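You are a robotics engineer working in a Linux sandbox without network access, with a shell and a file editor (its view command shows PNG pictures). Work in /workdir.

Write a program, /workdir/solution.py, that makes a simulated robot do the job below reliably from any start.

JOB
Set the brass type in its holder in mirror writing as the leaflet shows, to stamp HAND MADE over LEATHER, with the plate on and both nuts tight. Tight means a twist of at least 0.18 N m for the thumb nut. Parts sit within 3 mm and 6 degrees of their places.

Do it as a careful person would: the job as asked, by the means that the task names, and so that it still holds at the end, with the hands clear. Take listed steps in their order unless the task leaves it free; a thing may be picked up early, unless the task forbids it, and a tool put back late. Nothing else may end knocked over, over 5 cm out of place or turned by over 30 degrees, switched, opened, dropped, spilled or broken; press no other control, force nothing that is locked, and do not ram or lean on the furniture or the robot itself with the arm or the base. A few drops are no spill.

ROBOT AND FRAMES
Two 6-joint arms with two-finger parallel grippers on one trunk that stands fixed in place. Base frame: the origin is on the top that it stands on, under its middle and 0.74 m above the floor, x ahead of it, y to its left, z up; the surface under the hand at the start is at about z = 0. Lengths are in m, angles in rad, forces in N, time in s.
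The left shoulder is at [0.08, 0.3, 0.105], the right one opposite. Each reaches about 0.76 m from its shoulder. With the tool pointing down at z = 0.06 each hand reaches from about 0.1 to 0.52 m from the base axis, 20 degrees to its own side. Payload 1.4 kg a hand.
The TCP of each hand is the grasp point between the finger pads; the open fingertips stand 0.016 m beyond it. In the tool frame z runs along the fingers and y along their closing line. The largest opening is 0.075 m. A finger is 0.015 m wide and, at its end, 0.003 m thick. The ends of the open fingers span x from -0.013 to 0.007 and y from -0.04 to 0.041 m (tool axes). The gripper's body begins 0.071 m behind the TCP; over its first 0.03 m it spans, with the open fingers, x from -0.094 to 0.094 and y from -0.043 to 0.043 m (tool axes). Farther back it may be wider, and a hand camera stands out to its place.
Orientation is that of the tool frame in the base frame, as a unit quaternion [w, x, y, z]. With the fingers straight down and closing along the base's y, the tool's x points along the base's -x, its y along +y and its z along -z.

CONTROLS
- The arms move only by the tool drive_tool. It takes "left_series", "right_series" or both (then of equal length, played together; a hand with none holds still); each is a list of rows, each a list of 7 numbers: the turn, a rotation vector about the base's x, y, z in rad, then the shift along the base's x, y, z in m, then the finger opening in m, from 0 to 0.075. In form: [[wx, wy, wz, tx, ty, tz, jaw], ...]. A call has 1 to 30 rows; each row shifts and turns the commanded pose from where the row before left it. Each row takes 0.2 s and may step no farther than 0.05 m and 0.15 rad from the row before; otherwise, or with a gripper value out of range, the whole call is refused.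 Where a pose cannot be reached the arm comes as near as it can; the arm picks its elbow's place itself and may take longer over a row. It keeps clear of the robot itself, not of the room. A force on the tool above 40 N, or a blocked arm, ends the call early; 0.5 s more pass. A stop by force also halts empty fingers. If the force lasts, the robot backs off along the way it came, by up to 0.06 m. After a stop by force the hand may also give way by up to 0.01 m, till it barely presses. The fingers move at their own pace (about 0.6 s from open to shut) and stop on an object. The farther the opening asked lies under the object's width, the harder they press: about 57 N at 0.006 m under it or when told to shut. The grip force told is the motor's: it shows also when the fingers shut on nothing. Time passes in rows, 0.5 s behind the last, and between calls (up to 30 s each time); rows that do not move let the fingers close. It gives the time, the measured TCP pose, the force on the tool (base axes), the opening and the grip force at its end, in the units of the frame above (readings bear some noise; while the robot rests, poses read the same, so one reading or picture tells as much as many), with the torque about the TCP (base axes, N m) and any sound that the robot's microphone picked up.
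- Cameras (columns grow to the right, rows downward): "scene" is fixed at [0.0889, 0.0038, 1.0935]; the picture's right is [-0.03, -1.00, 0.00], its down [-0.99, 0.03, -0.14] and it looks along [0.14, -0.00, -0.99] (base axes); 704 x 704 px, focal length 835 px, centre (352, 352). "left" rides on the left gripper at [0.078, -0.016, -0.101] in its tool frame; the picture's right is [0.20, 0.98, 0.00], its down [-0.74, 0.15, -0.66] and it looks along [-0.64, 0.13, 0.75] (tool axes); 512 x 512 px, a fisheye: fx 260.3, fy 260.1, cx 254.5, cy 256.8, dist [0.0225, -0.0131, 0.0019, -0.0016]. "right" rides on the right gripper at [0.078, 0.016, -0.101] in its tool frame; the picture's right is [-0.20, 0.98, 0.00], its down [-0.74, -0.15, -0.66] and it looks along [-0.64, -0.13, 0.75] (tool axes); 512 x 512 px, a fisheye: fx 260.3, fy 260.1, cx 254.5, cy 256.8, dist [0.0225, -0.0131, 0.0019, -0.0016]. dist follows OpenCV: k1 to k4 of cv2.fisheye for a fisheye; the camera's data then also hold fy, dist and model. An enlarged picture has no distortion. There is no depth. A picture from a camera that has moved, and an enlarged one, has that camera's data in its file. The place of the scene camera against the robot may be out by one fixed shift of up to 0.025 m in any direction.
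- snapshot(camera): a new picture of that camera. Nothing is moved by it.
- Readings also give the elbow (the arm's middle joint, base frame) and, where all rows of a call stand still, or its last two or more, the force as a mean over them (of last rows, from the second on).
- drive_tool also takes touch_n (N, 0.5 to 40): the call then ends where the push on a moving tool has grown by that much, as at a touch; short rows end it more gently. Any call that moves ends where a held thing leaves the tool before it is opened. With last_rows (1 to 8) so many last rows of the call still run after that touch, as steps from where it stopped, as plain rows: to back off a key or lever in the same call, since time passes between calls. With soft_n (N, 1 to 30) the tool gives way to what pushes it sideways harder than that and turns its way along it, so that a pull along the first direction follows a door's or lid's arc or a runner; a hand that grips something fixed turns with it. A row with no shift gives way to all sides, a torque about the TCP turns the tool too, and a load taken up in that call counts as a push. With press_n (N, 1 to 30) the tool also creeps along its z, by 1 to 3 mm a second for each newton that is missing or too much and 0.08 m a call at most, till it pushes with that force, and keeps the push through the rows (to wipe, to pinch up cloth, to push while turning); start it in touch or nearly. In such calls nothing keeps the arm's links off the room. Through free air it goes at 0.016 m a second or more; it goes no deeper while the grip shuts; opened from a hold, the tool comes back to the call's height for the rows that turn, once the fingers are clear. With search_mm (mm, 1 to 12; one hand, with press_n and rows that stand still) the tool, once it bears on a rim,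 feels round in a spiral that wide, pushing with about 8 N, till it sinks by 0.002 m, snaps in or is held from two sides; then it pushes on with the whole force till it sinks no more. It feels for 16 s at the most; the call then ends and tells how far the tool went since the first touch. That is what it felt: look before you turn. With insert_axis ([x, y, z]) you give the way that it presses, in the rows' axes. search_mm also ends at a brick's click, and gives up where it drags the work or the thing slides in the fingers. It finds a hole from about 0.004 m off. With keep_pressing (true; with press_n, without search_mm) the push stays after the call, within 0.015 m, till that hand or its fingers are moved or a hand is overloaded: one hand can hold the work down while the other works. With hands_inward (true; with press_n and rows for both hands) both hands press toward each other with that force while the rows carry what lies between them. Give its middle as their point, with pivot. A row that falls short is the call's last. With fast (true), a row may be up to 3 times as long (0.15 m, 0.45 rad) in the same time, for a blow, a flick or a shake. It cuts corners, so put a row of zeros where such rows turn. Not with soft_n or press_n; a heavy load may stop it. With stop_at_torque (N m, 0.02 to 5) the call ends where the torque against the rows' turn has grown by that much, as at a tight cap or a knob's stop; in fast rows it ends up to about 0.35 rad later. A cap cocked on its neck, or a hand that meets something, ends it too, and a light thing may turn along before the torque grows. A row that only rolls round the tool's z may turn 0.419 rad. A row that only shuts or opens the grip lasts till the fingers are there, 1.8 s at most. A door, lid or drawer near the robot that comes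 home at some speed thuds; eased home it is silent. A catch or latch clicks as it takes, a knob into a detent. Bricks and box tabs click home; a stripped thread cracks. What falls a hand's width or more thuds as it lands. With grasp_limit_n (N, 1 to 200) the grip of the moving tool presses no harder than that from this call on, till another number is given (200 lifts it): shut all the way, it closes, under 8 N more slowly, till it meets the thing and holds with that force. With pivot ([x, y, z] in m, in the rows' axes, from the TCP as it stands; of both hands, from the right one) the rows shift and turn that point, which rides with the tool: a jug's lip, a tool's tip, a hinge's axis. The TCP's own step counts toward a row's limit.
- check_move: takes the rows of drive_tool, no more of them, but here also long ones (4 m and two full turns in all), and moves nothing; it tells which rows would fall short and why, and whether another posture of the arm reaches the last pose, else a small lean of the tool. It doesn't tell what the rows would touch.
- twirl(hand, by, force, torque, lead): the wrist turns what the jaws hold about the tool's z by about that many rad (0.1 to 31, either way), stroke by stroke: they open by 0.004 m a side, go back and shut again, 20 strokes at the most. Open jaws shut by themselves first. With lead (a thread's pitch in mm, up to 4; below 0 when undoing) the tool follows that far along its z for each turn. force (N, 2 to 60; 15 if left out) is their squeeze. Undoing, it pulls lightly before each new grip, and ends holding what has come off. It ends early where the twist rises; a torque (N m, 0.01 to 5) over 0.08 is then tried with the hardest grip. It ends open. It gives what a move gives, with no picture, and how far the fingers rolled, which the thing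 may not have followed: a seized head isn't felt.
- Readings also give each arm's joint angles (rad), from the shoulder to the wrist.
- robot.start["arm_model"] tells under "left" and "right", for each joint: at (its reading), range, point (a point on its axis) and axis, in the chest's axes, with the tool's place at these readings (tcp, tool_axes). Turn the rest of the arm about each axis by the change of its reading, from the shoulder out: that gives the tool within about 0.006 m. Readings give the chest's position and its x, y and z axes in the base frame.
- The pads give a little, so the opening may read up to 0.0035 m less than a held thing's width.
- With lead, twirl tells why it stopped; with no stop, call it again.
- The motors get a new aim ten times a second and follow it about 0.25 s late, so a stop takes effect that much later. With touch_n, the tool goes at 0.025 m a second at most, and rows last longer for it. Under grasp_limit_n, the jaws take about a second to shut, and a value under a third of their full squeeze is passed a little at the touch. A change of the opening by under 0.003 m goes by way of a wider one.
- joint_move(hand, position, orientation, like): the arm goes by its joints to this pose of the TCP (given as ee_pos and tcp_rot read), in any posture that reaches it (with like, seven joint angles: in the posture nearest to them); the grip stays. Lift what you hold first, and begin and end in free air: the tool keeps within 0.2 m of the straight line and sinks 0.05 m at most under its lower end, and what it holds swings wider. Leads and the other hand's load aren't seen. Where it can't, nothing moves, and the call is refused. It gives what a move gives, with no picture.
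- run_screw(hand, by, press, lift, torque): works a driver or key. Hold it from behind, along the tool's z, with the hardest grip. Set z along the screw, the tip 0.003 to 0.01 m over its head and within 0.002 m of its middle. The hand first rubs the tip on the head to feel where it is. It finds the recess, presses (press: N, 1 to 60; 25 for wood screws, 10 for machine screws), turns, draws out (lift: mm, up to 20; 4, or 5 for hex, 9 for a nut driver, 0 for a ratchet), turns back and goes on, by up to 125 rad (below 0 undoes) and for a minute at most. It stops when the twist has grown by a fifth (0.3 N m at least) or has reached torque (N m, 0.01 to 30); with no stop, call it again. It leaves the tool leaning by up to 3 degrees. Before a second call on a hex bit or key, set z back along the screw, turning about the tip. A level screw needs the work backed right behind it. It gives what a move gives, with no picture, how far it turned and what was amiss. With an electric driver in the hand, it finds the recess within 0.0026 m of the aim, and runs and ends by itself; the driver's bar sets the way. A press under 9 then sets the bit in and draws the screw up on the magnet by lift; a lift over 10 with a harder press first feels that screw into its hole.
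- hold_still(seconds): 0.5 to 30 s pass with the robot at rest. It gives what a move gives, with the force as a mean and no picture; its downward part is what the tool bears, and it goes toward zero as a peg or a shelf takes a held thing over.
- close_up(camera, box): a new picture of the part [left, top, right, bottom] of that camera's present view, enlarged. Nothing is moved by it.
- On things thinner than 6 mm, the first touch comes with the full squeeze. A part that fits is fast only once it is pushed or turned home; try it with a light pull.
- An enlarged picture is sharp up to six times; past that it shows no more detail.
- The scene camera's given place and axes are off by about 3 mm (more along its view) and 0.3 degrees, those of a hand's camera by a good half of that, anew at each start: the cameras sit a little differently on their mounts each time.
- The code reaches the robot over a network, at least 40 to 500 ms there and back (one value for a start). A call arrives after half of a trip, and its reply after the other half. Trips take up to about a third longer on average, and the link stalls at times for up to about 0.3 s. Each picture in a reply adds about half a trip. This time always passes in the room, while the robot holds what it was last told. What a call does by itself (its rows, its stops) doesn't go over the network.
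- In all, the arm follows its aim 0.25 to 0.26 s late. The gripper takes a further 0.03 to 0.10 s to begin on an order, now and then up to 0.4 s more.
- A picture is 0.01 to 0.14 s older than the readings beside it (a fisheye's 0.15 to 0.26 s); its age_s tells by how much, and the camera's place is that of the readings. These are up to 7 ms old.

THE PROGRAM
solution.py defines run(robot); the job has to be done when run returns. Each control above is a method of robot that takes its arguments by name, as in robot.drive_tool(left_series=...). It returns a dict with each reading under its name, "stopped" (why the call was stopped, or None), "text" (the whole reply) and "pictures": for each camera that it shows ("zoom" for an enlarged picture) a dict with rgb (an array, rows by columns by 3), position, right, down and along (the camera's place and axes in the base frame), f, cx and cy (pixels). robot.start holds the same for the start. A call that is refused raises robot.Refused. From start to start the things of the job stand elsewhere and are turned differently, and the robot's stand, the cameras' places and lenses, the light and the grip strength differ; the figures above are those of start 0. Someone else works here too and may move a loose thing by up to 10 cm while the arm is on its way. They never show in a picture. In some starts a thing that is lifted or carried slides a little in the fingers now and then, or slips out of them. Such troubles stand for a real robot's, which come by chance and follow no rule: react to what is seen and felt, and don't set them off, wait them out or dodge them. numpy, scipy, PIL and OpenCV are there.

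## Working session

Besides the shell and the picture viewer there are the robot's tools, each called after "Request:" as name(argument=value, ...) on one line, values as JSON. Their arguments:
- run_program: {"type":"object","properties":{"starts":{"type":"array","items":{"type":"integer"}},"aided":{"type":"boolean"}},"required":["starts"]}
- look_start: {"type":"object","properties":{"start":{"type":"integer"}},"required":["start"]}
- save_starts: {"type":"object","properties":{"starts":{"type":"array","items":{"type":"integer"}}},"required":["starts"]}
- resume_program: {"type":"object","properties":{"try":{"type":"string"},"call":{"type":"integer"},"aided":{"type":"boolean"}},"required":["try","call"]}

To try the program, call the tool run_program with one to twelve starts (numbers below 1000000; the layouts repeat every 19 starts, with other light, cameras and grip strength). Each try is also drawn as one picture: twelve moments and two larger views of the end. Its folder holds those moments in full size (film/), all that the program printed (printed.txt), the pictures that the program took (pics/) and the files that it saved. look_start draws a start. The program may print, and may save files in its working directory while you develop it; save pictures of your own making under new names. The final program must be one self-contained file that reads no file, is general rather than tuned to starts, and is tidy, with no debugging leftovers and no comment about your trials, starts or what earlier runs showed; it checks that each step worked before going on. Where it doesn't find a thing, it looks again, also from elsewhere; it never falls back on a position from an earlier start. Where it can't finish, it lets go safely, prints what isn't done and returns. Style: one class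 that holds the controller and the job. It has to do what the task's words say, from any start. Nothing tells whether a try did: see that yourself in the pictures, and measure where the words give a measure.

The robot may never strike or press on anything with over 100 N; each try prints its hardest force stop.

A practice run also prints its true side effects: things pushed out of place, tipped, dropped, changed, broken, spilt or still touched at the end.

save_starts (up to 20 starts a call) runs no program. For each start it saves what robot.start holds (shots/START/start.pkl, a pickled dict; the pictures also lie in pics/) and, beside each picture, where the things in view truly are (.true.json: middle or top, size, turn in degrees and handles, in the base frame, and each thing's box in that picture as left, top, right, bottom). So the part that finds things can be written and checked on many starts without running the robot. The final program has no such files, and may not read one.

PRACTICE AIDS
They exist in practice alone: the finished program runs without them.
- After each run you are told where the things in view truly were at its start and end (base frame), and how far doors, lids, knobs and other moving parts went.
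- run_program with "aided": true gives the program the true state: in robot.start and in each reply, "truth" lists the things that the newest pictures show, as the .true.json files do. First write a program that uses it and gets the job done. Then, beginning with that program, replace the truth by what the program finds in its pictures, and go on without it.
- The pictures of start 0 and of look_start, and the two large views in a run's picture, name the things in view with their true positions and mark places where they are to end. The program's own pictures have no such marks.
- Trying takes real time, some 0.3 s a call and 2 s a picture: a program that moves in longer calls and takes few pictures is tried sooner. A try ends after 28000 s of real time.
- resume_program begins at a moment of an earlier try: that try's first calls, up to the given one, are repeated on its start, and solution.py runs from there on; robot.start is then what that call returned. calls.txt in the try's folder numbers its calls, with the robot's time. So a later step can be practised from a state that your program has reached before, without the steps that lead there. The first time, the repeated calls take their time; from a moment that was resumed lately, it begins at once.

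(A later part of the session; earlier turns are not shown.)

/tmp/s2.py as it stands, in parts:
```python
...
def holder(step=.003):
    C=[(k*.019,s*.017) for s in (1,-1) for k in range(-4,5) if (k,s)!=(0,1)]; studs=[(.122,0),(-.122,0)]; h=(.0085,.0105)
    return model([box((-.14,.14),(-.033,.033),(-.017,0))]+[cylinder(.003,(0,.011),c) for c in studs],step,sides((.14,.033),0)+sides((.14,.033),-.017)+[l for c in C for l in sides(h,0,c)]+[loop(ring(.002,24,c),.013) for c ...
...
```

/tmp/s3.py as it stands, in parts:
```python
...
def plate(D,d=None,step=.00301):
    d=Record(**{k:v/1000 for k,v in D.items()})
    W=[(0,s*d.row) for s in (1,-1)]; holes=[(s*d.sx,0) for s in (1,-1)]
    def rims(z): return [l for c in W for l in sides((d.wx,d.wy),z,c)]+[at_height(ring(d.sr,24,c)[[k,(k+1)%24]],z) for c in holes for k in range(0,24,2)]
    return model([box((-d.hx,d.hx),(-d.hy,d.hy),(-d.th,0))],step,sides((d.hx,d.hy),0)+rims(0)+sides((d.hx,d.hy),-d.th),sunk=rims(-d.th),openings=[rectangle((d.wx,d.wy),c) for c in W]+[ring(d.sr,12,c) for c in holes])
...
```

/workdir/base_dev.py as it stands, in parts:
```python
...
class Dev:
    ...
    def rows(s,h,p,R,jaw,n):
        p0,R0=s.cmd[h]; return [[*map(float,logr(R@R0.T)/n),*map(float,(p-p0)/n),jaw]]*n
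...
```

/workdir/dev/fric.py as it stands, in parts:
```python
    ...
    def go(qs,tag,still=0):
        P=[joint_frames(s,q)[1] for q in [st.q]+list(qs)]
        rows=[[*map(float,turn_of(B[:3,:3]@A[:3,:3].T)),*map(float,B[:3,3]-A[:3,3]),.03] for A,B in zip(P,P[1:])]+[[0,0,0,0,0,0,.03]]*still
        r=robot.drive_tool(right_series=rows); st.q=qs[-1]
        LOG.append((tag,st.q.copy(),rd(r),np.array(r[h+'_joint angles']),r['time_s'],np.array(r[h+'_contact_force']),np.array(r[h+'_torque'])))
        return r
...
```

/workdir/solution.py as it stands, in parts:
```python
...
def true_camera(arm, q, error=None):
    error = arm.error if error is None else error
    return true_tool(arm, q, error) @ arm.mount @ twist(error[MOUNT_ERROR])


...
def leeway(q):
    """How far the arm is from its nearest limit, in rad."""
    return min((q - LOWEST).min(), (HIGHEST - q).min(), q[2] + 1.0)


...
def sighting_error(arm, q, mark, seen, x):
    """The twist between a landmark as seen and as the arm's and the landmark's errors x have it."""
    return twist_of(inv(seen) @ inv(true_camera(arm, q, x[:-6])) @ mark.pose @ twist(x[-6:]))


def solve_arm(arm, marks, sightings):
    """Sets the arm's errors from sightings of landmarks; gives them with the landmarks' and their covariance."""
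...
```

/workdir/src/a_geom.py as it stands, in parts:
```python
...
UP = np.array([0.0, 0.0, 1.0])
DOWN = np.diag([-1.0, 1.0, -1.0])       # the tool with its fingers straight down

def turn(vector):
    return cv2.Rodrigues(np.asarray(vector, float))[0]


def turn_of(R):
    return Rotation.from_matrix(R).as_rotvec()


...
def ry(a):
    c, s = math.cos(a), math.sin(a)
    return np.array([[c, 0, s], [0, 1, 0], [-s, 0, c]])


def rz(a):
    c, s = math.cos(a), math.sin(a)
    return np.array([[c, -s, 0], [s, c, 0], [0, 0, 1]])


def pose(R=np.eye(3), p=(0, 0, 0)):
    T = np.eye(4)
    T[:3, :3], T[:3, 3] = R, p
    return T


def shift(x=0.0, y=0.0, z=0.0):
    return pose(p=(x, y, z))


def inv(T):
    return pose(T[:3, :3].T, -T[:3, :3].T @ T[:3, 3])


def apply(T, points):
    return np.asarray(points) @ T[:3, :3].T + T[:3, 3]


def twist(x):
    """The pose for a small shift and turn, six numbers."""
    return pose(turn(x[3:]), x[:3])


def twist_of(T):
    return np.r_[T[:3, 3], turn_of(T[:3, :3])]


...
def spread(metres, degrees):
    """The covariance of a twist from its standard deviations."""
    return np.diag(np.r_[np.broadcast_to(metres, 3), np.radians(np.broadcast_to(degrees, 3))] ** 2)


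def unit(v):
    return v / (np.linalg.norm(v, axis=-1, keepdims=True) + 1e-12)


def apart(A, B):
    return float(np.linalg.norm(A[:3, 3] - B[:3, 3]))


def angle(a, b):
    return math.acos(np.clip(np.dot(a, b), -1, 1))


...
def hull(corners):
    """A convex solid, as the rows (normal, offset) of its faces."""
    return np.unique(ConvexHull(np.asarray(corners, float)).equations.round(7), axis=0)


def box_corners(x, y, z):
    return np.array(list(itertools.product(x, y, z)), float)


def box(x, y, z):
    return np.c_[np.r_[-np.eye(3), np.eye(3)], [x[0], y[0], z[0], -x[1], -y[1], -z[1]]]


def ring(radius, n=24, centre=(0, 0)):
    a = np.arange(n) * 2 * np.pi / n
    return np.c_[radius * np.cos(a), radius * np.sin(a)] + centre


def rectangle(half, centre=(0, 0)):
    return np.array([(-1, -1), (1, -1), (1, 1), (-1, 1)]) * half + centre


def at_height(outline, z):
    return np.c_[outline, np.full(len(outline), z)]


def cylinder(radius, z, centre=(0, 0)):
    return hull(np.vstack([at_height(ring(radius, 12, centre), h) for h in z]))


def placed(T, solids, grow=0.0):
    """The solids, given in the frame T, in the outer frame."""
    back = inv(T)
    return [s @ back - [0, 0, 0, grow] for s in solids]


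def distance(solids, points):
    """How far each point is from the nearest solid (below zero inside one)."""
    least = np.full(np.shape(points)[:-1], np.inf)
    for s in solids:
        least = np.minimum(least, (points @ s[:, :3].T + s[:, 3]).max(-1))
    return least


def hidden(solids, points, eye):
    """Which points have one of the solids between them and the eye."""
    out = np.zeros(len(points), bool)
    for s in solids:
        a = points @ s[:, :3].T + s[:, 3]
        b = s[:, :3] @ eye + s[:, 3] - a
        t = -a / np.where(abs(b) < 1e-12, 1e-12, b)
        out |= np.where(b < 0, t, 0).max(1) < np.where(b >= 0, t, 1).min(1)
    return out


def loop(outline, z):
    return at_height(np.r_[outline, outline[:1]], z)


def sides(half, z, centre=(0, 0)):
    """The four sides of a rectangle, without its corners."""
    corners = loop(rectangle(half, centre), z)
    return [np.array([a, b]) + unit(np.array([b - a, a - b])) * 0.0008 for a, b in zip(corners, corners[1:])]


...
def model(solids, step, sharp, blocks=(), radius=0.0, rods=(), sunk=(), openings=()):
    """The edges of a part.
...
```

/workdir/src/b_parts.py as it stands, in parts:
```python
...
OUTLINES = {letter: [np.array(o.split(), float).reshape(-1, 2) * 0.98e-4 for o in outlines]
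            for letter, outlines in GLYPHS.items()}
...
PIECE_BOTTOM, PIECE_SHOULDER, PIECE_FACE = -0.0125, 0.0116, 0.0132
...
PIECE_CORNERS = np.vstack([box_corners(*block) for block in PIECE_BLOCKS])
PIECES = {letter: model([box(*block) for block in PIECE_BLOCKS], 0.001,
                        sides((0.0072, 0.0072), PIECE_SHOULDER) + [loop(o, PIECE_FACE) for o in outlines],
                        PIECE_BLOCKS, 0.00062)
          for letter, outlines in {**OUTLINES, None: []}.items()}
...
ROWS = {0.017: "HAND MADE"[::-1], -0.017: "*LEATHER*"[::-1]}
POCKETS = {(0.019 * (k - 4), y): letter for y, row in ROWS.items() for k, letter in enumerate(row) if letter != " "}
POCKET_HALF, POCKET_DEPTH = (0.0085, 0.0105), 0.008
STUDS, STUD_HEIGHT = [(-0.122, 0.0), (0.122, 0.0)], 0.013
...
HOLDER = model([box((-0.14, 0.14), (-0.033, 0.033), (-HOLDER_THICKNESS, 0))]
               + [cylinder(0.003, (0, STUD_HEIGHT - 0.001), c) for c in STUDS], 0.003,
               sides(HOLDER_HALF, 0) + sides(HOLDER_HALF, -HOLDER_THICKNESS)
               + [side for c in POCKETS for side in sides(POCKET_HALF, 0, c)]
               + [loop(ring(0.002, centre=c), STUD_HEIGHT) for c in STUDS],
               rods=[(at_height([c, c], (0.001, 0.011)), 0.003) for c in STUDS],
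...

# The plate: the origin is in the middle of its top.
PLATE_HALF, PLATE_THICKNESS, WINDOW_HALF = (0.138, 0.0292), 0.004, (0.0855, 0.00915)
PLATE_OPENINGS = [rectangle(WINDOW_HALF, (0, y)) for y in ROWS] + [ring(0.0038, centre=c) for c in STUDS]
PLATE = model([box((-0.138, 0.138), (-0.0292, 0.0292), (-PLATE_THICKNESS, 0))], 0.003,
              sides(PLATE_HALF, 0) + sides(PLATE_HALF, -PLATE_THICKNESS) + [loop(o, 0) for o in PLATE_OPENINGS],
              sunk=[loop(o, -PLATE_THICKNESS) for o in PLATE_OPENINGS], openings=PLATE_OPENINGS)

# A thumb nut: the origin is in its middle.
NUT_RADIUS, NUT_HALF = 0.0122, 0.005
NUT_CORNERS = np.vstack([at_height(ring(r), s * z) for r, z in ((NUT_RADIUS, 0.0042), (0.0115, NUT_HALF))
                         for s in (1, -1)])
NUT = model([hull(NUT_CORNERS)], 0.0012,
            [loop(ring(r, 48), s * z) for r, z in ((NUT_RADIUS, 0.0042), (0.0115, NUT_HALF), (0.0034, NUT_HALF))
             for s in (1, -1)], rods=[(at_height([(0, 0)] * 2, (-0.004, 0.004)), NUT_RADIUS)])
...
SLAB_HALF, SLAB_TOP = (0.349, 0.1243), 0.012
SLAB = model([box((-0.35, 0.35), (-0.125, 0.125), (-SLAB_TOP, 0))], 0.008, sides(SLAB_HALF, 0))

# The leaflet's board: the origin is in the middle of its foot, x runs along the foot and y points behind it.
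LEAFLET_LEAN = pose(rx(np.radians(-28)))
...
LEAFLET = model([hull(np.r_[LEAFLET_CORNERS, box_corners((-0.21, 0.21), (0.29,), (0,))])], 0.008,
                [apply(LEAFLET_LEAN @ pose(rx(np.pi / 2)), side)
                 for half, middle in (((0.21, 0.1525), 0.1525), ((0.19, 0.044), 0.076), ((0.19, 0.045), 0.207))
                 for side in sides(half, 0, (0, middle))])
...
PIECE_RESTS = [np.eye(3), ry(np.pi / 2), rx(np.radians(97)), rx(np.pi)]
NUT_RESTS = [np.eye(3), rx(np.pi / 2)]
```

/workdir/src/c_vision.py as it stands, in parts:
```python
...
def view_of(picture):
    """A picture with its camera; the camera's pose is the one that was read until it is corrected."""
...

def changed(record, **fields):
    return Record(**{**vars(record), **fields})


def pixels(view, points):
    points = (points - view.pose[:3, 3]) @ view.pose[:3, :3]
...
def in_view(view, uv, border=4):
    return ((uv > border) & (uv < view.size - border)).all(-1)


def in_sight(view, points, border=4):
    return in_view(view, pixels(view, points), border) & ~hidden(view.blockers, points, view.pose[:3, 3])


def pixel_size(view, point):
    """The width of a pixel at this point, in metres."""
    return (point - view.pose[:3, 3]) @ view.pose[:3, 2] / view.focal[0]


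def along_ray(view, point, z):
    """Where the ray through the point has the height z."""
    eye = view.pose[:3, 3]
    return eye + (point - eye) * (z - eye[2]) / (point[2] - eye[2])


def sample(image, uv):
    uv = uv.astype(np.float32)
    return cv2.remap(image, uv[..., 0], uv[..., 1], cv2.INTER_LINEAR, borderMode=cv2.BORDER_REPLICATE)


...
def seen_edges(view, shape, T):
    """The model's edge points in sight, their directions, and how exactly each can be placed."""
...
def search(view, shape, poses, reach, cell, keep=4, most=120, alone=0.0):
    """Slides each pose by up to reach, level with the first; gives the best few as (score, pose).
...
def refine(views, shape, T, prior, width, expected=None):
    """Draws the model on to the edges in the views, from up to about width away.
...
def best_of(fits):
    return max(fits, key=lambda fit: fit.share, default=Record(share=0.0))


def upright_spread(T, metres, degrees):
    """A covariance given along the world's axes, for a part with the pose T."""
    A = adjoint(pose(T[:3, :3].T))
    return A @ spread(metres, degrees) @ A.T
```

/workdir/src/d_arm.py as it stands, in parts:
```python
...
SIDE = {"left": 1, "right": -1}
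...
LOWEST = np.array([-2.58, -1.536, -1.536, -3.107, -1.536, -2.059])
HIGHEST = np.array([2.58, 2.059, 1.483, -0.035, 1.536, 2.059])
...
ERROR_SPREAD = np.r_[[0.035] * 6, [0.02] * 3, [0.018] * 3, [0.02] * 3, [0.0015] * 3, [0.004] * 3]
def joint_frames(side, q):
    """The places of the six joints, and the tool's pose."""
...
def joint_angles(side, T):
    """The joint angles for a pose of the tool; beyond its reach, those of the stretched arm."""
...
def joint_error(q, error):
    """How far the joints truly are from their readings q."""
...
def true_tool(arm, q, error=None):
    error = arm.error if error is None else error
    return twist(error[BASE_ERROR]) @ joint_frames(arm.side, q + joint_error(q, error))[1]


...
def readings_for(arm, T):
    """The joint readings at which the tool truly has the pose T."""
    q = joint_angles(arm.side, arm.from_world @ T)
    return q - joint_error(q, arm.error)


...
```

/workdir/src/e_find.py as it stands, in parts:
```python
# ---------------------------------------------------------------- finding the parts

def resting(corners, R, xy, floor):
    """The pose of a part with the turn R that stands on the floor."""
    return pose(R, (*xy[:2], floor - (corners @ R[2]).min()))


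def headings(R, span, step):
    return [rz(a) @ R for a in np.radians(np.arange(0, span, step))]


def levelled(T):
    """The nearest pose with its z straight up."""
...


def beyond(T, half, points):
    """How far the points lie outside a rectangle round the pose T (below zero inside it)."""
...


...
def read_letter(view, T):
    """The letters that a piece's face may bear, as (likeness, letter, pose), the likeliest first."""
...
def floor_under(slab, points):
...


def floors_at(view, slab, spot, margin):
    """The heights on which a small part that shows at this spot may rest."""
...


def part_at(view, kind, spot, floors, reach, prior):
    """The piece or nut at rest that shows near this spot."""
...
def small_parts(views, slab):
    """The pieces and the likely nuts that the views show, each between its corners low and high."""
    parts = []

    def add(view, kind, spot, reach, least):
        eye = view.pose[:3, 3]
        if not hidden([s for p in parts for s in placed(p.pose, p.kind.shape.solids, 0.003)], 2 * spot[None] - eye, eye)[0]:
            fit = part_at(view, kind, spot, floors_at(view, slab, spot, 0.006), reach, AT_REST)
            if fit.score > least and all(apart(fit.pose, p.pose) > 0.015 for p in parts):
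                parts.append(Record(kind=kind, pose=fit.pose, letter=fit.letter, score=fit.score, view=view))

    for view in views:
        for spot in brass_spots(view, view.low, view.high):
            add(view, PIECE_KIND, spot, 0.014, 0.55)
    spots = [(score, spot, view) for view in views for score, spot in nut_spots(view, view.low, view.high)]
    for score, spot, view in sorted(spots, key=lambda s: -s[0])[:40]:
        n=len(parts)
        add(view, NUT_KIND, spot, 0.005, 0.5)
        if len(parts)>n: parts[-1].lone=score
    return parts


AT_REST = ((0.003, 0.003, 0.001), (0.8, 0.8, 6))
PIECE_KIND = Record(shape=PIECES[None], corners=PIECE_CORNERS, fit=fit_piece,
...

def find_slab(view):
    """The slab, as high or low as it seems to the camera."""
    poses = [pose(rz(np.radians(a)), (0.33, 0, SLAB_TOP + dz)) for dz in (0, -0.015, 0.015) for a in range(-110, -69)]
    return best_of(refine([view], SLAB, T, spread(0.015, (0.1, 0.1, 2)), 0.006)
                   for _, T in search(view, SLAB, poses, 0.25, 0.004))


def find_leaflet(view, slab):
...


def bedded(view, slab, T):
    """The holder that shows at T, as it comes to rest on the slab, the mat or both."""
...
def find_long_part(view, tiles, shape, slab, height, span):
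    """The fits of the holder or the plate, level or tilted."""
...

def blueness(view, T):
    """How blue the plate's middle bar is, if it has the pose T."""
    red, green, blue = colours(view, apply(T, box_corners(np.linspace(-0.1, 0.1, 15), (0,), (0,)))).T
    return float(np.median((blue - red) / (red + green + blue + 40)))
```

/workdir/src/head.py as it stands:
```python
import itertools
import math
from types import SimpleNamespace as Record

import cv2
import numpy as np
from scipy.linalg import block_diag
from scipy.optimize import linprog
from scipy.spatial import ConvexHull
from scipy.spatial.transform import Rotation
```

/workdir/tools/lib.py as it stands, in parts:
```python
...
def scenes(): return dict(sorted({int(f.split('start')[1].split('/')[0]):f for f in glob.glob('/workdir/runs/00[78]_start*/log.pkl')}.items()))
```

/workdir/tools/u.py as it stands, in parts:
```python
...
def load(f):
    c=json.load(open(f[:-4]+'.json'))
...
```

```bash
cd /workdir && python3 - <<'E'
s=open('src/e_find.py').read()
s=s.replace('''        n=len(parts)
        add(view, NUT_KIND, spot, 0.005, 0.5)
        if len(parts)>n: parts[-1].lone=score
''','''        add(view, NUT_KIND, spot, 0.005, 0.68)
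''')
i=s.index('AT_REST = '); j=s.index('def find_slab')
s=s[:i]+s[j:]
s=s.replace('''def blueness(''','''def find_near(view, shape, T, metres, degrees, tries):
    """A large part that is about that far from the pose T."""
    guesses = np.r_[np.zeros((1, 4)), np.random.default_rng(0).normal(size=(tries, 4))]
    poses = [shift(z=metres * g[0]) @ T @ pose(turn(np.radians(degrees) * g[1:])) for g in guesses]
    cell = max(pixel_size(view, T[:3, 3]), metres / 8)
    return best_of(refine([view], shape, B, spread(metres, degrees), 2.5 * cell, T)
                   for _, B in search(view, shape, poses, 3 * metres, cell, 2 + tries // 40))


def blueness(''')
s=s.replace('''# ---------------------------------------------------------------- finding the parts
''','''# ---------------------------------------------------------------- finding the parts

AT_REST = ((0.003, 0.003, 0.001), (0.8, 0.8, 6))     # the doubt (m, degrees) about a part on a known floor

''')
s+='''

def fit_plate(view, T, prior, width):
    fit = refine([view], PLATE, T, upright_spread(T, *prior), width)
    fit.letter, fit.score = None, fit.share
    return fit
'''
open('src/e_find.py','w').write(s)
s=open('src/a_geom.py').read()
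s=s.replace("at_height(ring(radius, 12, centre), h)","at_height(ring(radius * 1.04, 8, centre), h)")
s=s.replace('''def hidden(''','''def stacked(solids):
    """Many solids in one array, for gaps."""
    faces = max(map(len, solids))
    return np.array([np.resize(s, (faces, 4)) for s in solids], np.float32).transpose(1, 0, 2).copy()


def gaps(stack, points):
    """Like distance, for a stack of solids."""
    return (stack @ np.c_[points, np.ones(len(points))].T.astype(np.float32)).max(0).min(0)


def hidden(''')
open('src/a_geom.py','w').write(s)
E
cat > src/f_hand.py <<'E'
# ---------------------------------------------------------------- the hand and its grips

WIDE_OPEN, FINGERTIP = 0.075, 0.0158
PAD = np.array([0.0, 0.0, 0.0115])      # the middle of what the fingertips pinch, in the tool's frame
FRICTION = np.array([0.002, 0.003, 0.002, 0.003, 0.003, 0.003])     # how far each joint trails its command
HOVER = 0.045                           # from how high the hand looks at a part and comes down on it
GAP = 0.011                             # how much wider than a part the fingers open
PITCHES = np.radians([-25, -14, -4, 5, 13, 21, 29, 37, 44])         # above zero the camera's side is lowered

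# One finger, shut; the rest of the hand as balls (x, y, z, radius).
FINGER = np.array([(x, y, FINGERTIP - h) for h in (0, 0.005, 0.01, 0.016, 0.024, 0.033, 0.044, 0.056)
                   for x in np.linspace(-0.005 - 0.9 * h, 0.007, 3 + int(h / 0.008))
                   for y in (0, np.interp(h, (0, 0.028, 0.065), (0.0023, 0.007, 0.022)))])
FINGER_SOLID = hull(FINGER)
PALM = np.array([(x, y, -0.066, 0.017) for x in np.linspace(-0.095, 0, 5) for y in (-0.032, 0, 0.032)]
                + [(0.08, y, -0.105, 0.03) for y in (-0.008, 0.008)] + [(0.04, 0, -0.1, 0.025)]
                + [(-0.044, 0, z, 0.04) for z in (-0.11, -0.14, -0.17)])
FLOOR = np.array([[0.0, 0.0, 1.0, 0.0]])
POLE = [cylinder(0.05, (0, 0.048)), cylinder(0.036, (0, 0.11)), box((-0.35, 0.022), (-0.025, 0.025), (0.1, 0.8))]
ARM_BASES = [cylinder(0.05, (0, 0.145), (0.06, y)) for y in (0.3, -0.3)]


def finger_solids(tool, opening):
    return [(FINGER_SOLID * [1, s, 1, 1]) @ inv(tool @ shift(y=s * opening / 2)) for s in (1, -1)]


def arm_balls(arm, q, opening):
    """The hand and forearm in the world, as middles and radii."""
    places, tool = joint_frames(arm.side, q + joint_error(q, arm.error))
    finger = FINGER + [0, opening / 2, 0]
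    points = np.r_[apply(tool, np.r_[finger, finger * [1, -1, 1], PALM[:, :3]]), np.linspace(places[2], places[3], 6)]
    return apply(inv(arm.from_world), points), np.r_[np.zeros(2 * len(finger)), PALM[:, 3], [0.045] * 6]


def arm_solids(arm):
    """The links of an arm where it stands."""
    places, tool = joint_frames(arm.side, arm.q)
    cube = box_corners(*[(-0.04, 0.04)] * 3)
    links = [hull(np.r_[a + cube, b + cube]) for a, b in zip(places[1:4], places[2:5])]
    return links + placed(tool, [box((-0.11, 0.11), (-0.06, 0.06), (-0.2, 0.02))])


def grips_on(kind, R):
    """The tool's poses, in the part's frame, for taking a part that rests with the turn R."""
    grips, up = [], R[2]
    lowest = (kind.corners @ up).min() + kind.floor_gap
    for axis, width, pinch, doubt in kind.holds:
        for y, pitch in itertools.product((axis, -axis), PITCHES) if abs(axis @ up) < 0.3 else ():
            z = -unit(up - y * (y @ up))
            tool = np.c_[np.cross(y, z), y, z] @ ry(-pitch)
            T = pose(tool, pinch - tool @ PAD)
            tip = apply(T, box_corners((-0.005, 0.007), (-width / 2, width / 2), (FINGERTIP,)))
            T[:3, 3] -= z * max(0, lowest - (tip @ up).min())
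            grips.append(Record(pose=T, width=width, cost=doubt + 0.5 * (pitch - kind.best_pitch) ** 2))
    return grips


def setting_down(kind, stage, grip):
    """The part's pose for letting go at a stage, tipped as far as the hand's lean requires; or None."""
    tool = stage.pose[:3, :3] @ grip[:3, :3]
    if abs(tool[2, 1]) > 0.25:
        return None
    pitch = math.atan2(-tool[2, 0], -tool[2, 2])
    tip = pitch - np.clip(pitch, np.radians(-20), np.radians(40))
    if abs(tip) > (kind.tip if stage.rest == 0 else 0.1):
        return None
    return resting(kind.corners, turn(tool[:, 1] * tip) @ stage.pose[:3, :3], stage.pose[:3, 3], stage.floor)


def kind_of(name, shape, corners, fit, rests, spans, holds, **more):
    """A kind of part. Each hold is a closing line, the width along it, the point to pinch and a cost."""
    low, high = corners.min(0), corners.max(0)
    kind = Record(name=name, shape=shape, corners=corners, fit=fit, rests=rests, box=box(*zip(low, high)),
                  turns=[headings(R, span, 10) for R, span in zip(rests, spans)],
                  cloud=box_corners(*[np.linspace(a, b, 2 + int((b - a) / 0.014)) for a, b in zip(low, high)]),
                  holds=[(np.array(axis, float), width, np.array(pinch), cost) for axis, width, pinch, cost in holds],
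                  **more)
    kind.grips = [grips_on(kind, R) for R in rests]
    return kind


# entry and release are heights over the part's seat: where it first meets the holder, and where it is let go.
# From a lean of up to tip it falls on to its base. It goes in when it is within play of its line.
PIECE_KIND = kind_of("piece", PIECES[None], PIECE_CORNERS, fit_piece, PIECE_RESTS, (180, 360, 360, 180),
                     [((0, 1, 0), 0.0159, (0, 0, 0.0065), 0), ((1, 0, 0), 0.0159, (0, 0, 0.0055), 0.05),
                      ((0, 0, 1), 0.0257, (0, 0, 0), 0.3)],
                     floor_gap=0.0025, best_pitch=0.2, tip=0.38, entry=POCKET_DEPTH, release=0.003, play=0.0006)
NUT_KIND = kind_of("nut", NUT, NUT_CORNERS, fit_nut, NUT_RESTS, (10, 180),
                   [((*xy, 0), 2 * NUT_RADIUS, (0, 0, 0), 0) for xy in ring(1, 8)[:4]]
                   + [((0, 0, 1), 2 * NUT_HALF, (0, 0, 0), 0.3)],
                   floor_gap=0.003, best_pitch=0.0, tip=0.8, entry=0.0085, release=0.007, play=0.0006)
PLATE_KIND = kind_of("plate", PLATE, box_corners((-0.138, 0.138), (-0.0292, 0.0292), (-PLATE_THICKNESS, 0)),
                     fit_plate, [np.eye(3)], (180,), [((0, 1, 0), 2 * PLATE_HALF[1], (0, 0, -0.0015), 0)],
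                     floor_gap=-0.004, best_pitch=0.1, tip=0.05, entry=0.0175, release=0.004, play=0.0006)

# The seats on the holder.
PLATE_SEAT = shift(z=PLATE_THICKNESS + 0.0005)
NUT_SEATS = {stud: shift(*stud, PLATE_SEAT[2, 3] + NUT_HALF) for stud in STUDS}
PIECE_SEATS = {pocket: shift(*pocket, -POCKET_DEPTH - PIECE_BOTTOM) for pocket in POCKETS}
HALF_TURN = pose(rz(np.pi))
E
cat > src/g_motion.py <<'E'
class Trouble(Exception):
    """A step has not worked; the table has to be looked over again."""


class TypeSetter:
    """Sets the type, puts the plate on and tightens the nuts.

    The world is the scene camera's frame. Each arm is calibrated against it with its own camera,
    and every grip and insertion is aimed from a fresh picture of that camera.
    """

    def __init__(self, robot):
        self.robot = robot
        self.arms = [Record(name=name, side=side, error=np.zeros(len(ERROR_SPREAD)), from_world=np.eye(4),
                            lead=np.zeros(6), jaw=WIDE_OPEN, held=None, parked=False, calibrated=False,
                            lens=view_of(robot.start["pictures"][name])) for name, side in SIDE.items()]
        self.take_readings(robot.start)
        for arm in self.arms:
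            arm.aim, arm.mount = arm.q, inv(true_tool(arm, arm.q)) @ arm.lens.read
        self.slab = self.leaflet = self.holder = self.plate = None
        self.scene_shift = np.eye(4)
        self.parts = []             # the loose pieces and nuts
        self.filled = set()         # the pockets that hold their piece
        self.plate_on = False
        self.nuts_on = {}           # for each stud with a nut, whether that is tight
        self.unrest = 0.0           # grows with each failure, so that plans vary
        self.random = np.random.default_rng(0)

    # ------------------------------------------------------------ moving

    def take_readings(self, reply):
        for arm in self.arms:
            R = Rotation.from_quat(np.roll(reply[arm.name + "_tcp_rot"], -1)).as_matrix()
            arm.q = joint_angles(arm.side, pose(R, reply[arm.name + "_ee_pos"]))
            arm.width = reply[arm.name + "_grip_width"]
        return reply

    def rows_for(self, arm, path, rest=1):
        """The rows that take the arm from its aim through the path, leading each joint by its friction."""
        poses = [joint_frames(arm.side, arm.aim + arm.lead)[1]]
        for q in path:
            arm.lead, arm.aim = np.clip(arm.lead + 1.5 * (q - arm.aim), -FRICTION, FRICTION), q
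            poses.append(joint_frames(arm.side, q + arm.lead)[1])
        poses += poses[-1:] * rest
        return [np.r_[turn_of(B[:3, :3] @ A[:3, :3].T), B[:3, 3] - A[:3, 3], arm.jaw].tolist()
                for A, B in zip(poses, poses[1:])]

    def follow(self, arm, path, rest=1, **options):
        """Drives along a path of joint readings; tells whether it came to the end without a stop."""
        rows, arm.parked = self.rows_for(arm, path, rest), False
        for first in range(0, len(rows), 30):
            reply = self.take_readings(self.robot.drive_tool(**{arm.name + "_series": rows[first:first + 30]}, **options))
            if arm.held and arm.jaw == 0 and arm.width < arm.held.width - 0.007:
                arm.held, arm.aim = None, arm.q
                raise Trouble("a part slipped out of the fingers")
            if reply["stopped"]:
                note("stopped", reply["stopped"], reply[arm.name + "_contact_force"])
                arm.aim = arm.q
                return False
        return True

    def move(self, arm, T, step=0.012, **options):
        """Takes the tool straight to the pose T."""
        start = true_tool(arm, arm.aim)
        way = twist_of(inv(start) @ T)
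        n = math.ceil(max(np.linalg.norm(way[:3]) / step, np.linalg.norm(way[3:]) / 0.1, 1))
        first, last = readings_for(arm, start) - arm.aim, readings_for(arm, T)
        path = [readings_for(arm, start @ twist(way * k / n)) - first * (1 - k / n) for k in range(1, n)]
        return self.follow(arm, [*path, last], **options)

    def settle(self, arm, T, within=0.0008):
        """Corrects the tool's pose, in free air, till the readings agree with T."""
        for _ in range(3):
            off = twist_of(inv(true_tool(arm, arm.q)) @ T)
            if np.linalg.norm(off[:3]) < within and np.linalg.norm(off[3:]) < 0.012:
                break
            arm.aim = arm.q
            self.move(arm, T)

    def lift(self, arm, height, step=0.012):
        if not self.move(arm, shift(z=height) @ true_tool(arm, arm.aim), step):
            raise Trouble("the hand was stopped as it rose")

    def grip(self, arm, opening):
        arm.jaw = opening
        self.follow(arm, [], rest=2)

    @staticmethod
    def joint_path(arm, corners):
        """Joint readings from corner to corner, in steps that a row can take."""
        path = []
        for a, b in zip(corners, corners[1:]):
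            poses = [joint_frames(arm.side, q)[1] for q in np.linspace(a, b, 7)]
            steps = np.array([twist_of(inv(A) @ B) for A, B in zip(poses, poses[1:])]).reshape(-1, 2, 3)
            n = math.ceil(6 * (np.linalg.norm(steps, axis=2) / (0.033, 0.125)).max())
            path += list(np.linspace(a, b, n + 1)[1:])
        return path

    @staticmethod
    def raised(arm, q, rise, pull):
        """The joint readings with the tool higher and drawn in toward the arm's base."""
        inward = min(pull, max(0.0, math.hypot(*joint_frames(arm.side, q)[1][:2, 3] - (0.06, 0.3 * arm.side)) - 0.25))
        T = shift(-inward * math.cos(q[0]), -inward * math.sin(q[0]), rise) @ joint_frames(arm.side, q)[1]
        return np.clip(joint_angles(arm.side, T), np.maximum(LOWEST + 0.1, [-9, -9, -0.9, -9, -9, -9]), HIGHEST - 0.1)

    def travel(self, arm, goal, opening=None):
        """Goes to the joint readings goal by the way that keeps best clear of everything."""
        for other in self.arms:
            if other is not arm:
                self.park(other, wait=False) if False else None
        room, start = self.obstacles(arm), arm.q
        arm.aim, arm.jaw = start, arm.jaw if opening is None else opening
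        width = arm.width if arm.held else max(arm.jaw, arm.width)
        ways = []
        for rise, pull in ((0, 0), (0.035, 0), (0.07, 0.04), (0.12, 0.1)):
            over = [self.raised(arm, q, rise, pull) for q in (start, goal)] if rise else []
            path = self.joint_path(arm, [start, *over, goal]) or [goal]
            free = np.array([self.clearance(arm, q, width, room, arm.held) for q in
                             np.r_[path, (np.r_[[start], path][:-1] + path) / 2]])
            ways.append((100 * (np.maximum(0.022 - free, 0) ** 2).sum() + 0.2 * rise, free.min(), path))
        _, least, path = min(ways, key=lambda way: way[0])
        note("travel", arm.name, len(path), "least %.3f" % least, [round(w[0], 3) for w in ways])
        if least < min(0.0, self.clearance(arm, start, width, room, arm.held)) - 0.002:
            raise Trouble("there is no free way for the hand")
        if not self.follow(arm, path) or apart(true_tool(arm, arm.q), true_tool(arm, goal)) > 0.02:
            raise Trouble("the hand did not get where it was sent")

    @staticmethod
    def parking(arm):
        heading = 1.8 * arm.side
        place = (0.06 + 0.37 * math.cos(heading), 0.3 * arm.side + 0.37 * math.sin(heading), 0.12)
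        return joint_angles(arm.side, pose(rz(heading) @ ry(-0.3) @ DOWN, place))

    def swing_aside(self):
        """Takes both arms from where they start out to the sides."""
        paths = [self.joint_path(arm, [arm.q, self.parking(arm)]) for arm in self.arms]
        count = max(map(len, paths))
        self.take_readings(self.robot.drive_tool(**{arm.name + "_series": self.rows_for(arm, path, count - len(path))
                                                    for arm, path in zip(self.arms, paths)}))
        for arm in self.arms:
            arm.parked = True

    def park(self, but=None):
        """Takes the arms, but for that one, out to the sides."""
        for arm in self.arms:
            if arm is not but and not arm.parked:
                self.travel(arm, self.parking(arm))
                arm.parked = True

    # ------------------------------------------------------------ what is in the way

    def mounted(self):
        """The solids of what has been put on the holder, in its frame."""
        solids = [s for pocket in self.filled for s in placed(PIECE_SEATS[pocket], PIECES[None].solids)]
        solids += placed(PLATE_SEAT, PLATE.solids) * self.plate_on
        return solids + [s for stud in self.nuts_on for s in placed(NUT_SEATS[stud], [NUT_KIND.box])]

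    def solids(self, without=None):
        """All that stands on the table, apart from the arms and that part."""
        loose = [part for part in self.parts + [self.plate] * (not self.plate_on) if part and part is not without]
        solids = POLE + ARM_BASES + placed(self.slab, SLAB.solids) + placed(self.leaflet, LEAFLET.solids)
        solids += placed(self.holder, HOLDER.solids + self.mounted()) if self.holder is not None else []
        return solids + [s for part in loose for s in placed(part.pose, [part.kind.box])]

    def obstacles(self, arm=None, without=None):
        without = arm.held.part if arm and arm.held else without
        return stacked([FLOOR] + self.solids(without) + placed(self.slab, BARS))

    @staticmethod
    def clearance(arm, q, opening, room, held=None):
        """How far the arm, and what it holds, is from the nearest obstacle."""
        points, radii = arm_balls(arm, q, opening)
        least = (gaps(room, points) - radii).min()
        if held:
            least = min(least, gaps(room, apply(true_tool(arm, q) @ held.pose, held.part.kind.cloud)).min())
        return float(least)
E
python3 - <<'E'
s=open('/workdir/src/g_motion.py').read()
s=s.replace('''        for other in self.arms:
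            if other is not arm:
                self.park(other, wait=False) if False else None
''','')
open('/workdir/src/g_motion.py','w').write(s)
s=open('/workdir/src/b_parts.py').read()
s=s.replace('''0.008, sides(SLAB_HALF, 0))
''','''0.008, sides(SLAB_HALF, 0))
BARS = [box((x - 0.004, x + 0.004), (0.035, 0.115), (0, 0.011)) for x in (-0.1, 0.1)]     # the plate starts on these
''')
open('/workdir/src/b_parts.py','w').write(s)
E
```

```text
(no output)
```

```bash
cd /workdir && python3 - <<'E'
s=open('src/b_parts.py').read()
i=s.index('PLATE_OPENINGS ='); j=s.index('# A thumb nut')
s=s[:i]+'''PLATE_BARS = [rectangle((0.138, 0.00785))] + [r for s in (1, -1) for r in (rectangle((0.02625, 0.0292), (s * 0.11175, 0)),
                                                                           rectangle((0.138, 0.0015), (0, s * 0.0277)))]
PLATE_OUTLINES = [rectangle(PLATE_HALF)] + [rectangle(WINDOW_HALF, (0, y)) for y in ROWS] \\
    + [ring(0.0038, centre=c) for c in STUDS]
PLATE = model([hull(np.r_[at_height(bar, 0), at_height(bar, -PLATE_THICKNESS)]) for bar in PLATE_BARS], 0.003,
              [loop(o, z) for o in PLATE_OUTLINES for z in (0, -PLATE_THICKNESS)])

'''+s[j:]
s=s.replace('''# The plate: the origin''','''MIDDLE_POCKET = model([], 0.001, sides(POCKET_HALF, 0, (0, -0.017))[::2])      # the row opposite has its gap here

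# The plate: the origin''')
open('src/b_parts.py','w').write(s)
s=open('src/a_geom.py').read()
s+='''

def with_edges(shape, lines, step, solids):
    """The shape with more sharp edges, and with more solids that hide some of them."""
    more = model(solids, step, lines) if lines else None
    names = ("points", "along", "bulge", "aside", "shaft_of") if more else ()
    return changed(shape, cores=shape.cores + placed(np.eye(4), solids, -0.0004),
                   **{name: np.concatenate([getattr(shape, name), getattr(more, name)]) for name in names})
'''
s=s.replace('''def turn(vector):''','''def changed(record, **fields):
    return Record(**{**vars(record), **fields})


def turn(vector):''')
open('src/a_geom.py','w').write(s)
s=open('src/c_vision.py').read()
s=s.replace('''def changed(record, **fields):
    return Record(**{**vars(record), **fields})


''','')
s=s.replace('''def sample(image''','''def in_frame(view, T):
    """The view with the world moved by T."""
    return changed(view, pose=T @ view.pose, blockers=placed(T, view.blockers))


def sample(image''')
open('src/c_vision.py','w').write(s)
s=open('src/f_hand.py').read()
s=s.replace("[-25, -14, -4, 5, 13, 21, 29, 37, 44]","[-25, -13, 0, 7, 14, 21, 29, 37, 44]")
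i=s.index('# entry and release are')
s=s[:i]+'''# Heights over a part's seat: at entry it first meets the holder, at inside it is surely in, at release it is let go.
# From a lean of up to tip it falls on to its base. The hand seats it at one of the pitches between leans.
PIECE_KIND = kind_of("piece", PIECES[None], PIECE_CORNERS, fit_piece, PIECE_RESTS, (180, 360, 360, 180),
                     [((0, 1, 0), 0.0159, (0, 0, 0.0065), 0), ((1, 0, 0), 0.0159, (0, 0, 0.0055), 0.1),
                      ((0, 0, 1), 0.0257, (0, 0, 0), 0.3)],
                     floor_gap=0.0025, best_pitch=0.2, tip=0.38, leans=(-0.3, 0.56),
                     entry=POCKET_DEPTH, inside=0.0058, release=0.003)
NUT_KIND = kind_of("nut", NUT, NUT_CORNERS, fit_nut, NUT_RESTS, (10, 180),
                   [((*xy, 0), 2 * NUT_RADIUS, (0, 0, 0), 0) for xy in ring(1, 8)[:4]]
                   + [((0, 0, 1), 2 * NUT_HALF, (0, 0, 0), 0.3)],
                   floor_gap=0.003, best_pitch=0.0, tip=0.8, leans=(-0.08, 0.08),
                   entry=0.0085, inside=0.0095, release=0.006)
PLATE_KIND = kind_of("plate", PLATE, box_corners((-0.138, 0.138), (-0.0292, 0.0292), (-PLATE_THICKNESS, 0)),
                     fit_plate, [np.eye(3)], (180,),
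                     [((0, 1, 0), 2 * PLATE_HALF[1], (x, 0, -0.002), 8 * abs(x)) for x in (0, -0.03, 0.03)],
                     floor_gap=-0.002, best_pitch=0.05, tip=0.05, leans=(-0.45, 0.56),
                     entry=0.0175, inside=0.0095, release=0.004)

# The seats on the holder.
PLATE_SEAT = shift(z=PLATE_THICKNESS + 0.0005)
NUT_SEATS = {stud: shift(*stud, PLATE_SEAT[2, 3] + NUT_HALF) for stud in STUDS}
PIECE_SEATS = {pocket: shift(*pocket, -POCKET_DEPTH - PIECE_BOTTOM) for pocket in POCKETS}
HALF_TURN = pose(rz(np.pi))
SAME_HALF_TURNED = ("H", "N", "*")
PIECES_IN_ALL = len(POCKETS) + 3        # the leaflet says that three are left over


'''
open('src/f_hand.py','w').write(s)
s=open('src/g_motion.py').read()
s=s.replace("solids += placed(PLATE_SEAT, PLATE.solids) * self.plate_on","solids += placed(PLATE_SEAT, [PLATE_KIND.box]) * self.plate_on")
open('src/g_motion.py','w').write(s)
E
cat > src/h_look.py <<'E'

    # ------------------------------------------------------------ looking

    def picture(self, name, lens, points=None, rim=0):
        """A camera's whole view, or the part of it round the points, short of its rim, enlarged."""
        if points is None:
            return view_of(self.robot.snapshot(camera=name)["pictures"][name])
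        uv = pixels(lens, points).clip(rim, lens.size - rim)
        half = max(np.ptp(uv, axis=0).max() / 2, lens.size[0] / 12 + 1)
        middle = ((uv.max(0) + uv.min(0)) / 2).clip(rim + half, lens.size - rim - half)
        corners = [int(b) for b in (*(middle - half), *(middle + half))]
        return view_of(self.robot.close_up(camera=name, box=corners)["pictures"]["zoom"])

    def look(self, arm, points=None):
        """A picture from the hand, with the fingers as all that blocks it."""
        view = self.picture(arm.name, changed(arm.lens, pose=true_camera(arm, arm.q)), points, rim=70)
        arm.q = joint_angles(arm.side, view.read @ inv(arm.mount))
        view.pose, view.tool = true_camera(arm, arm.q), true_tool(arm, arm.q)
        view.blockers = finger_solids(view.tool, arm.held.width if arm.held else arm.width)
        return view

    def among(self, view, middle, half, without=None):
        """The view with whatever stands between the camera and the place round middle as blockers."""
        probes = middle + box_corners(*[np.linspace(-half, half, 5)] * 3)
        solids = placed(np.eye(4), self.solids(without), -0.0005)
        near = [s for s in solids if hidden(placed(np.eye(4), [s], half / 4), probes, view.pose[:3, 3]).any()]
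        return changed(view, blockers=view.blockers + placed(np.eye(4), near, -0.001))

    def dressed_holder(self):
        """The holder's edges, with those of what has been put on it."""
        lines = [apply(PIECE_SEATS[pocket], loop(o, PIECE_FACE)) for pocket in self.filled for o in OUTLINES[POCKETS[pocket]]]
        lines += [apply(PLATE_SEAT, loop(o, 0)) for o in PLATE_OUTLINES if self.plate_on]
        solids = [s for pocket in self.filled for s in placed(PIECE_SEATS[pocket], PIECES[None].solids, 0.0012)]
        solids += placed(PLATE_SEAT, PLATE.solids) * self.plate_on
        solids += [s for stud in self.nuts_on for s in placed(NUT_SEATS[stud], [NUT_KIND.box], 0.002)]
        return with_edges(HOLDER, lines, 0.003, solids)

    def orient_holder(self, sightings):
        """Turns the empty holder's pose round if the gap shows in the other row."""
        votes = sum(way * refine([view], MIDDLE_POCKET, T @ half, spread(1e-4, 0.01), 0).share
                    for view, T in sightings for way, half in ((1, np.eye(4)), (-1, HALF_TURN)))
        note("holder votes %.2f of %d" % (votes, len(sightings)))
        if votes < 0 and not self.filled:
            self.holder = self.holder @ HALF_TURN

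    def scene_views(self):
        """The scene camera's whole view and enlarged tiles of the table; the first time, finds the fixed things."""
        whole = self.picture("scene", None)
        whole.pose = self.scene_shift @ whole.read
        first = self.leaflet is None
        if first:
            fit = find_slab(whole)
            if fit.share < 0.5:
                raise Trouble("the slab is not found")
            self.slab = fit.pose
        tiles, half = [], np.array([0.15, 0.12])
        for middle in box_corners((-0.19, 0.09), np.linspace(-0.44, 0.44, 5), (0,))[:, :2] + self.slab[:2, 3]:
            corners = box_corners(*zip(middle - half - 0.015, middle + half + 0.015), (0, 0.03))
            if in_view(whole, pixels(whole, box_corners(*np.linspace(middle - half, middle + half, 5).T, (0,)))).any():
                tiles.append(changed(self.picture("scene", whole, corners), low=middle - half, high=middle + half))
        if first:
            slab = refine(tiles, SLAB, self.slab, spread(0.01, (0.2, 0.2, 2)), 0.002).pose
            self.scene_shift = shift(z=SLAB_TOP - slab[2, 3]) @ self.scene_shift
            self.slab = levelled(pose(slab[:3, :3], (*slab[:2, 3], SLAB_TOP)))
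        for view in [whole, *tiles]:
            view.pose = self.scene_shift @ view.read
        if first:
            fit = find_leaflet(whole, self.slab)
            if fit.share < 0.5:
                raise Trouble("the leaflet is not found")
            self.leaflet = fit.pose
        for view in [whole, *tiles]:
            view.blockers = placed(self.leaflet, LEAFLET.solids, 0.002) + placed(self.slab, SLAB.solids, -0.002) \
                + POLE[:2] + ARM_BASES + [s for arm in self.arms for s in arm_solids(arm)]
        return whole, tiles

    def find_holder(self, whole, tiles):
        shape, fits = self.dressed_holder(), []
        for fit in find_long_part(whole, tiles, shape, self.slab, 0.027, 360 if self.filled else 180):
            T = bedded(whole, self.slab, fit.pose)
            fits.append(changed(refine(fit.views, shape, T, spread((0.01, 0.01, 0.003), (0.7, 0.7, 2)), 0.0015),
                                views=fit.views))
        fit = best_of(fits)
        note("holder", [round(f.share, 2) for f in fits])
        if fit.share < 0.5:
            raise Trouble("the holder is not found")
        before, self.holder = self.holder, bedded(whole, self.slab, fit.pose)
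        if before is not None and apart(before, self.holder) < 0.01 and before[:3, 0] @ self.holder[:3, 0] < -0.99:
            self.holder = self.holder @ HALF_TURN
        elif before is None or apart(before, self.holder) >= 0.01:
            self.orient_holder([(view, fit.pose) for view in fit.views])

    def find_plate(self, whole, tiles):
        fit = best_of(fit for fit in find_long_part(whole, tiles, PLATE, self.slab, 0.027, 180)
                      if blueness(whole, fit.pose) > 0.12)
        note("plate", round(fit.share, 2))
        if fit.share < 0.55:
            return None
        T, on_bars = fit.pose, angle(fit.pose[:3, 2], UP) < 0.04 and abs(fit.pose[2, 3] - 0.025) < 0.007
        T = levelled(pose(T[:3, :3], along_ray(whole, T[:3, 3], 0.027))) if on_bars else T
        return Record(kind=PLATE_KIND, pose=T, letter=None, on_bars=on_bars)

    def survey(self):
        """Looks the whole table over."""
        self.park()
        whole, tiles = self.scene_views()
        self.find_holder(whole, tiles)
        self.plate = self.plate if self.plate_on else self.find_plate(whole, tiles)
        for view in tiles:
            view.blockers += placed(self.holder, HOLDER.solids[:1] + self.mounted(), 0.001)
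        self.parts = small_parts(tiles, self.slab)
        note("survey", self.missing(), [(p.letter or p.kind.name, p.pose[:3, 3].round(3).tolist()) for p in self.parts])
        for arm in self.arms:
            if not arm.calibrated:
                self.calibrate(arm)
        if self.missing():
            self.sweep(tiles)

    def missing(self):
        """How many of the pieces, the nuts and the plate are not accounted for."""
        loose = [part.kind.name for part in self.parts]
        return max(0, PIECES_IN_ALL - len(self.filled) - loose.count("piece")) + (self.plate is None) \
            + max(0, len(STUDS) - len(self.nuts_on) - loose.count("nut"))

    def viewpoints(self, arm, point, margin):
        """Joint readings at which the hand's camera looks down on the point, the steepest first."""
        room, found = self.obstacles(arm), []
        for lean, heading, roll in itertools.product((0.15, 0.45, 0.75), *[np.arange(8) * np.pi / 4] * 2):
            R = rz(heading) @ ry(lean) @ DOWN @ rz(roll)
            q = readings_for(arm, pose(R, point + R @ (0.035, 0, -0.14)))
            if leeway(q) > 0.15 and self.clearance(arm, q, WIDE_OPEN, room) > margin:
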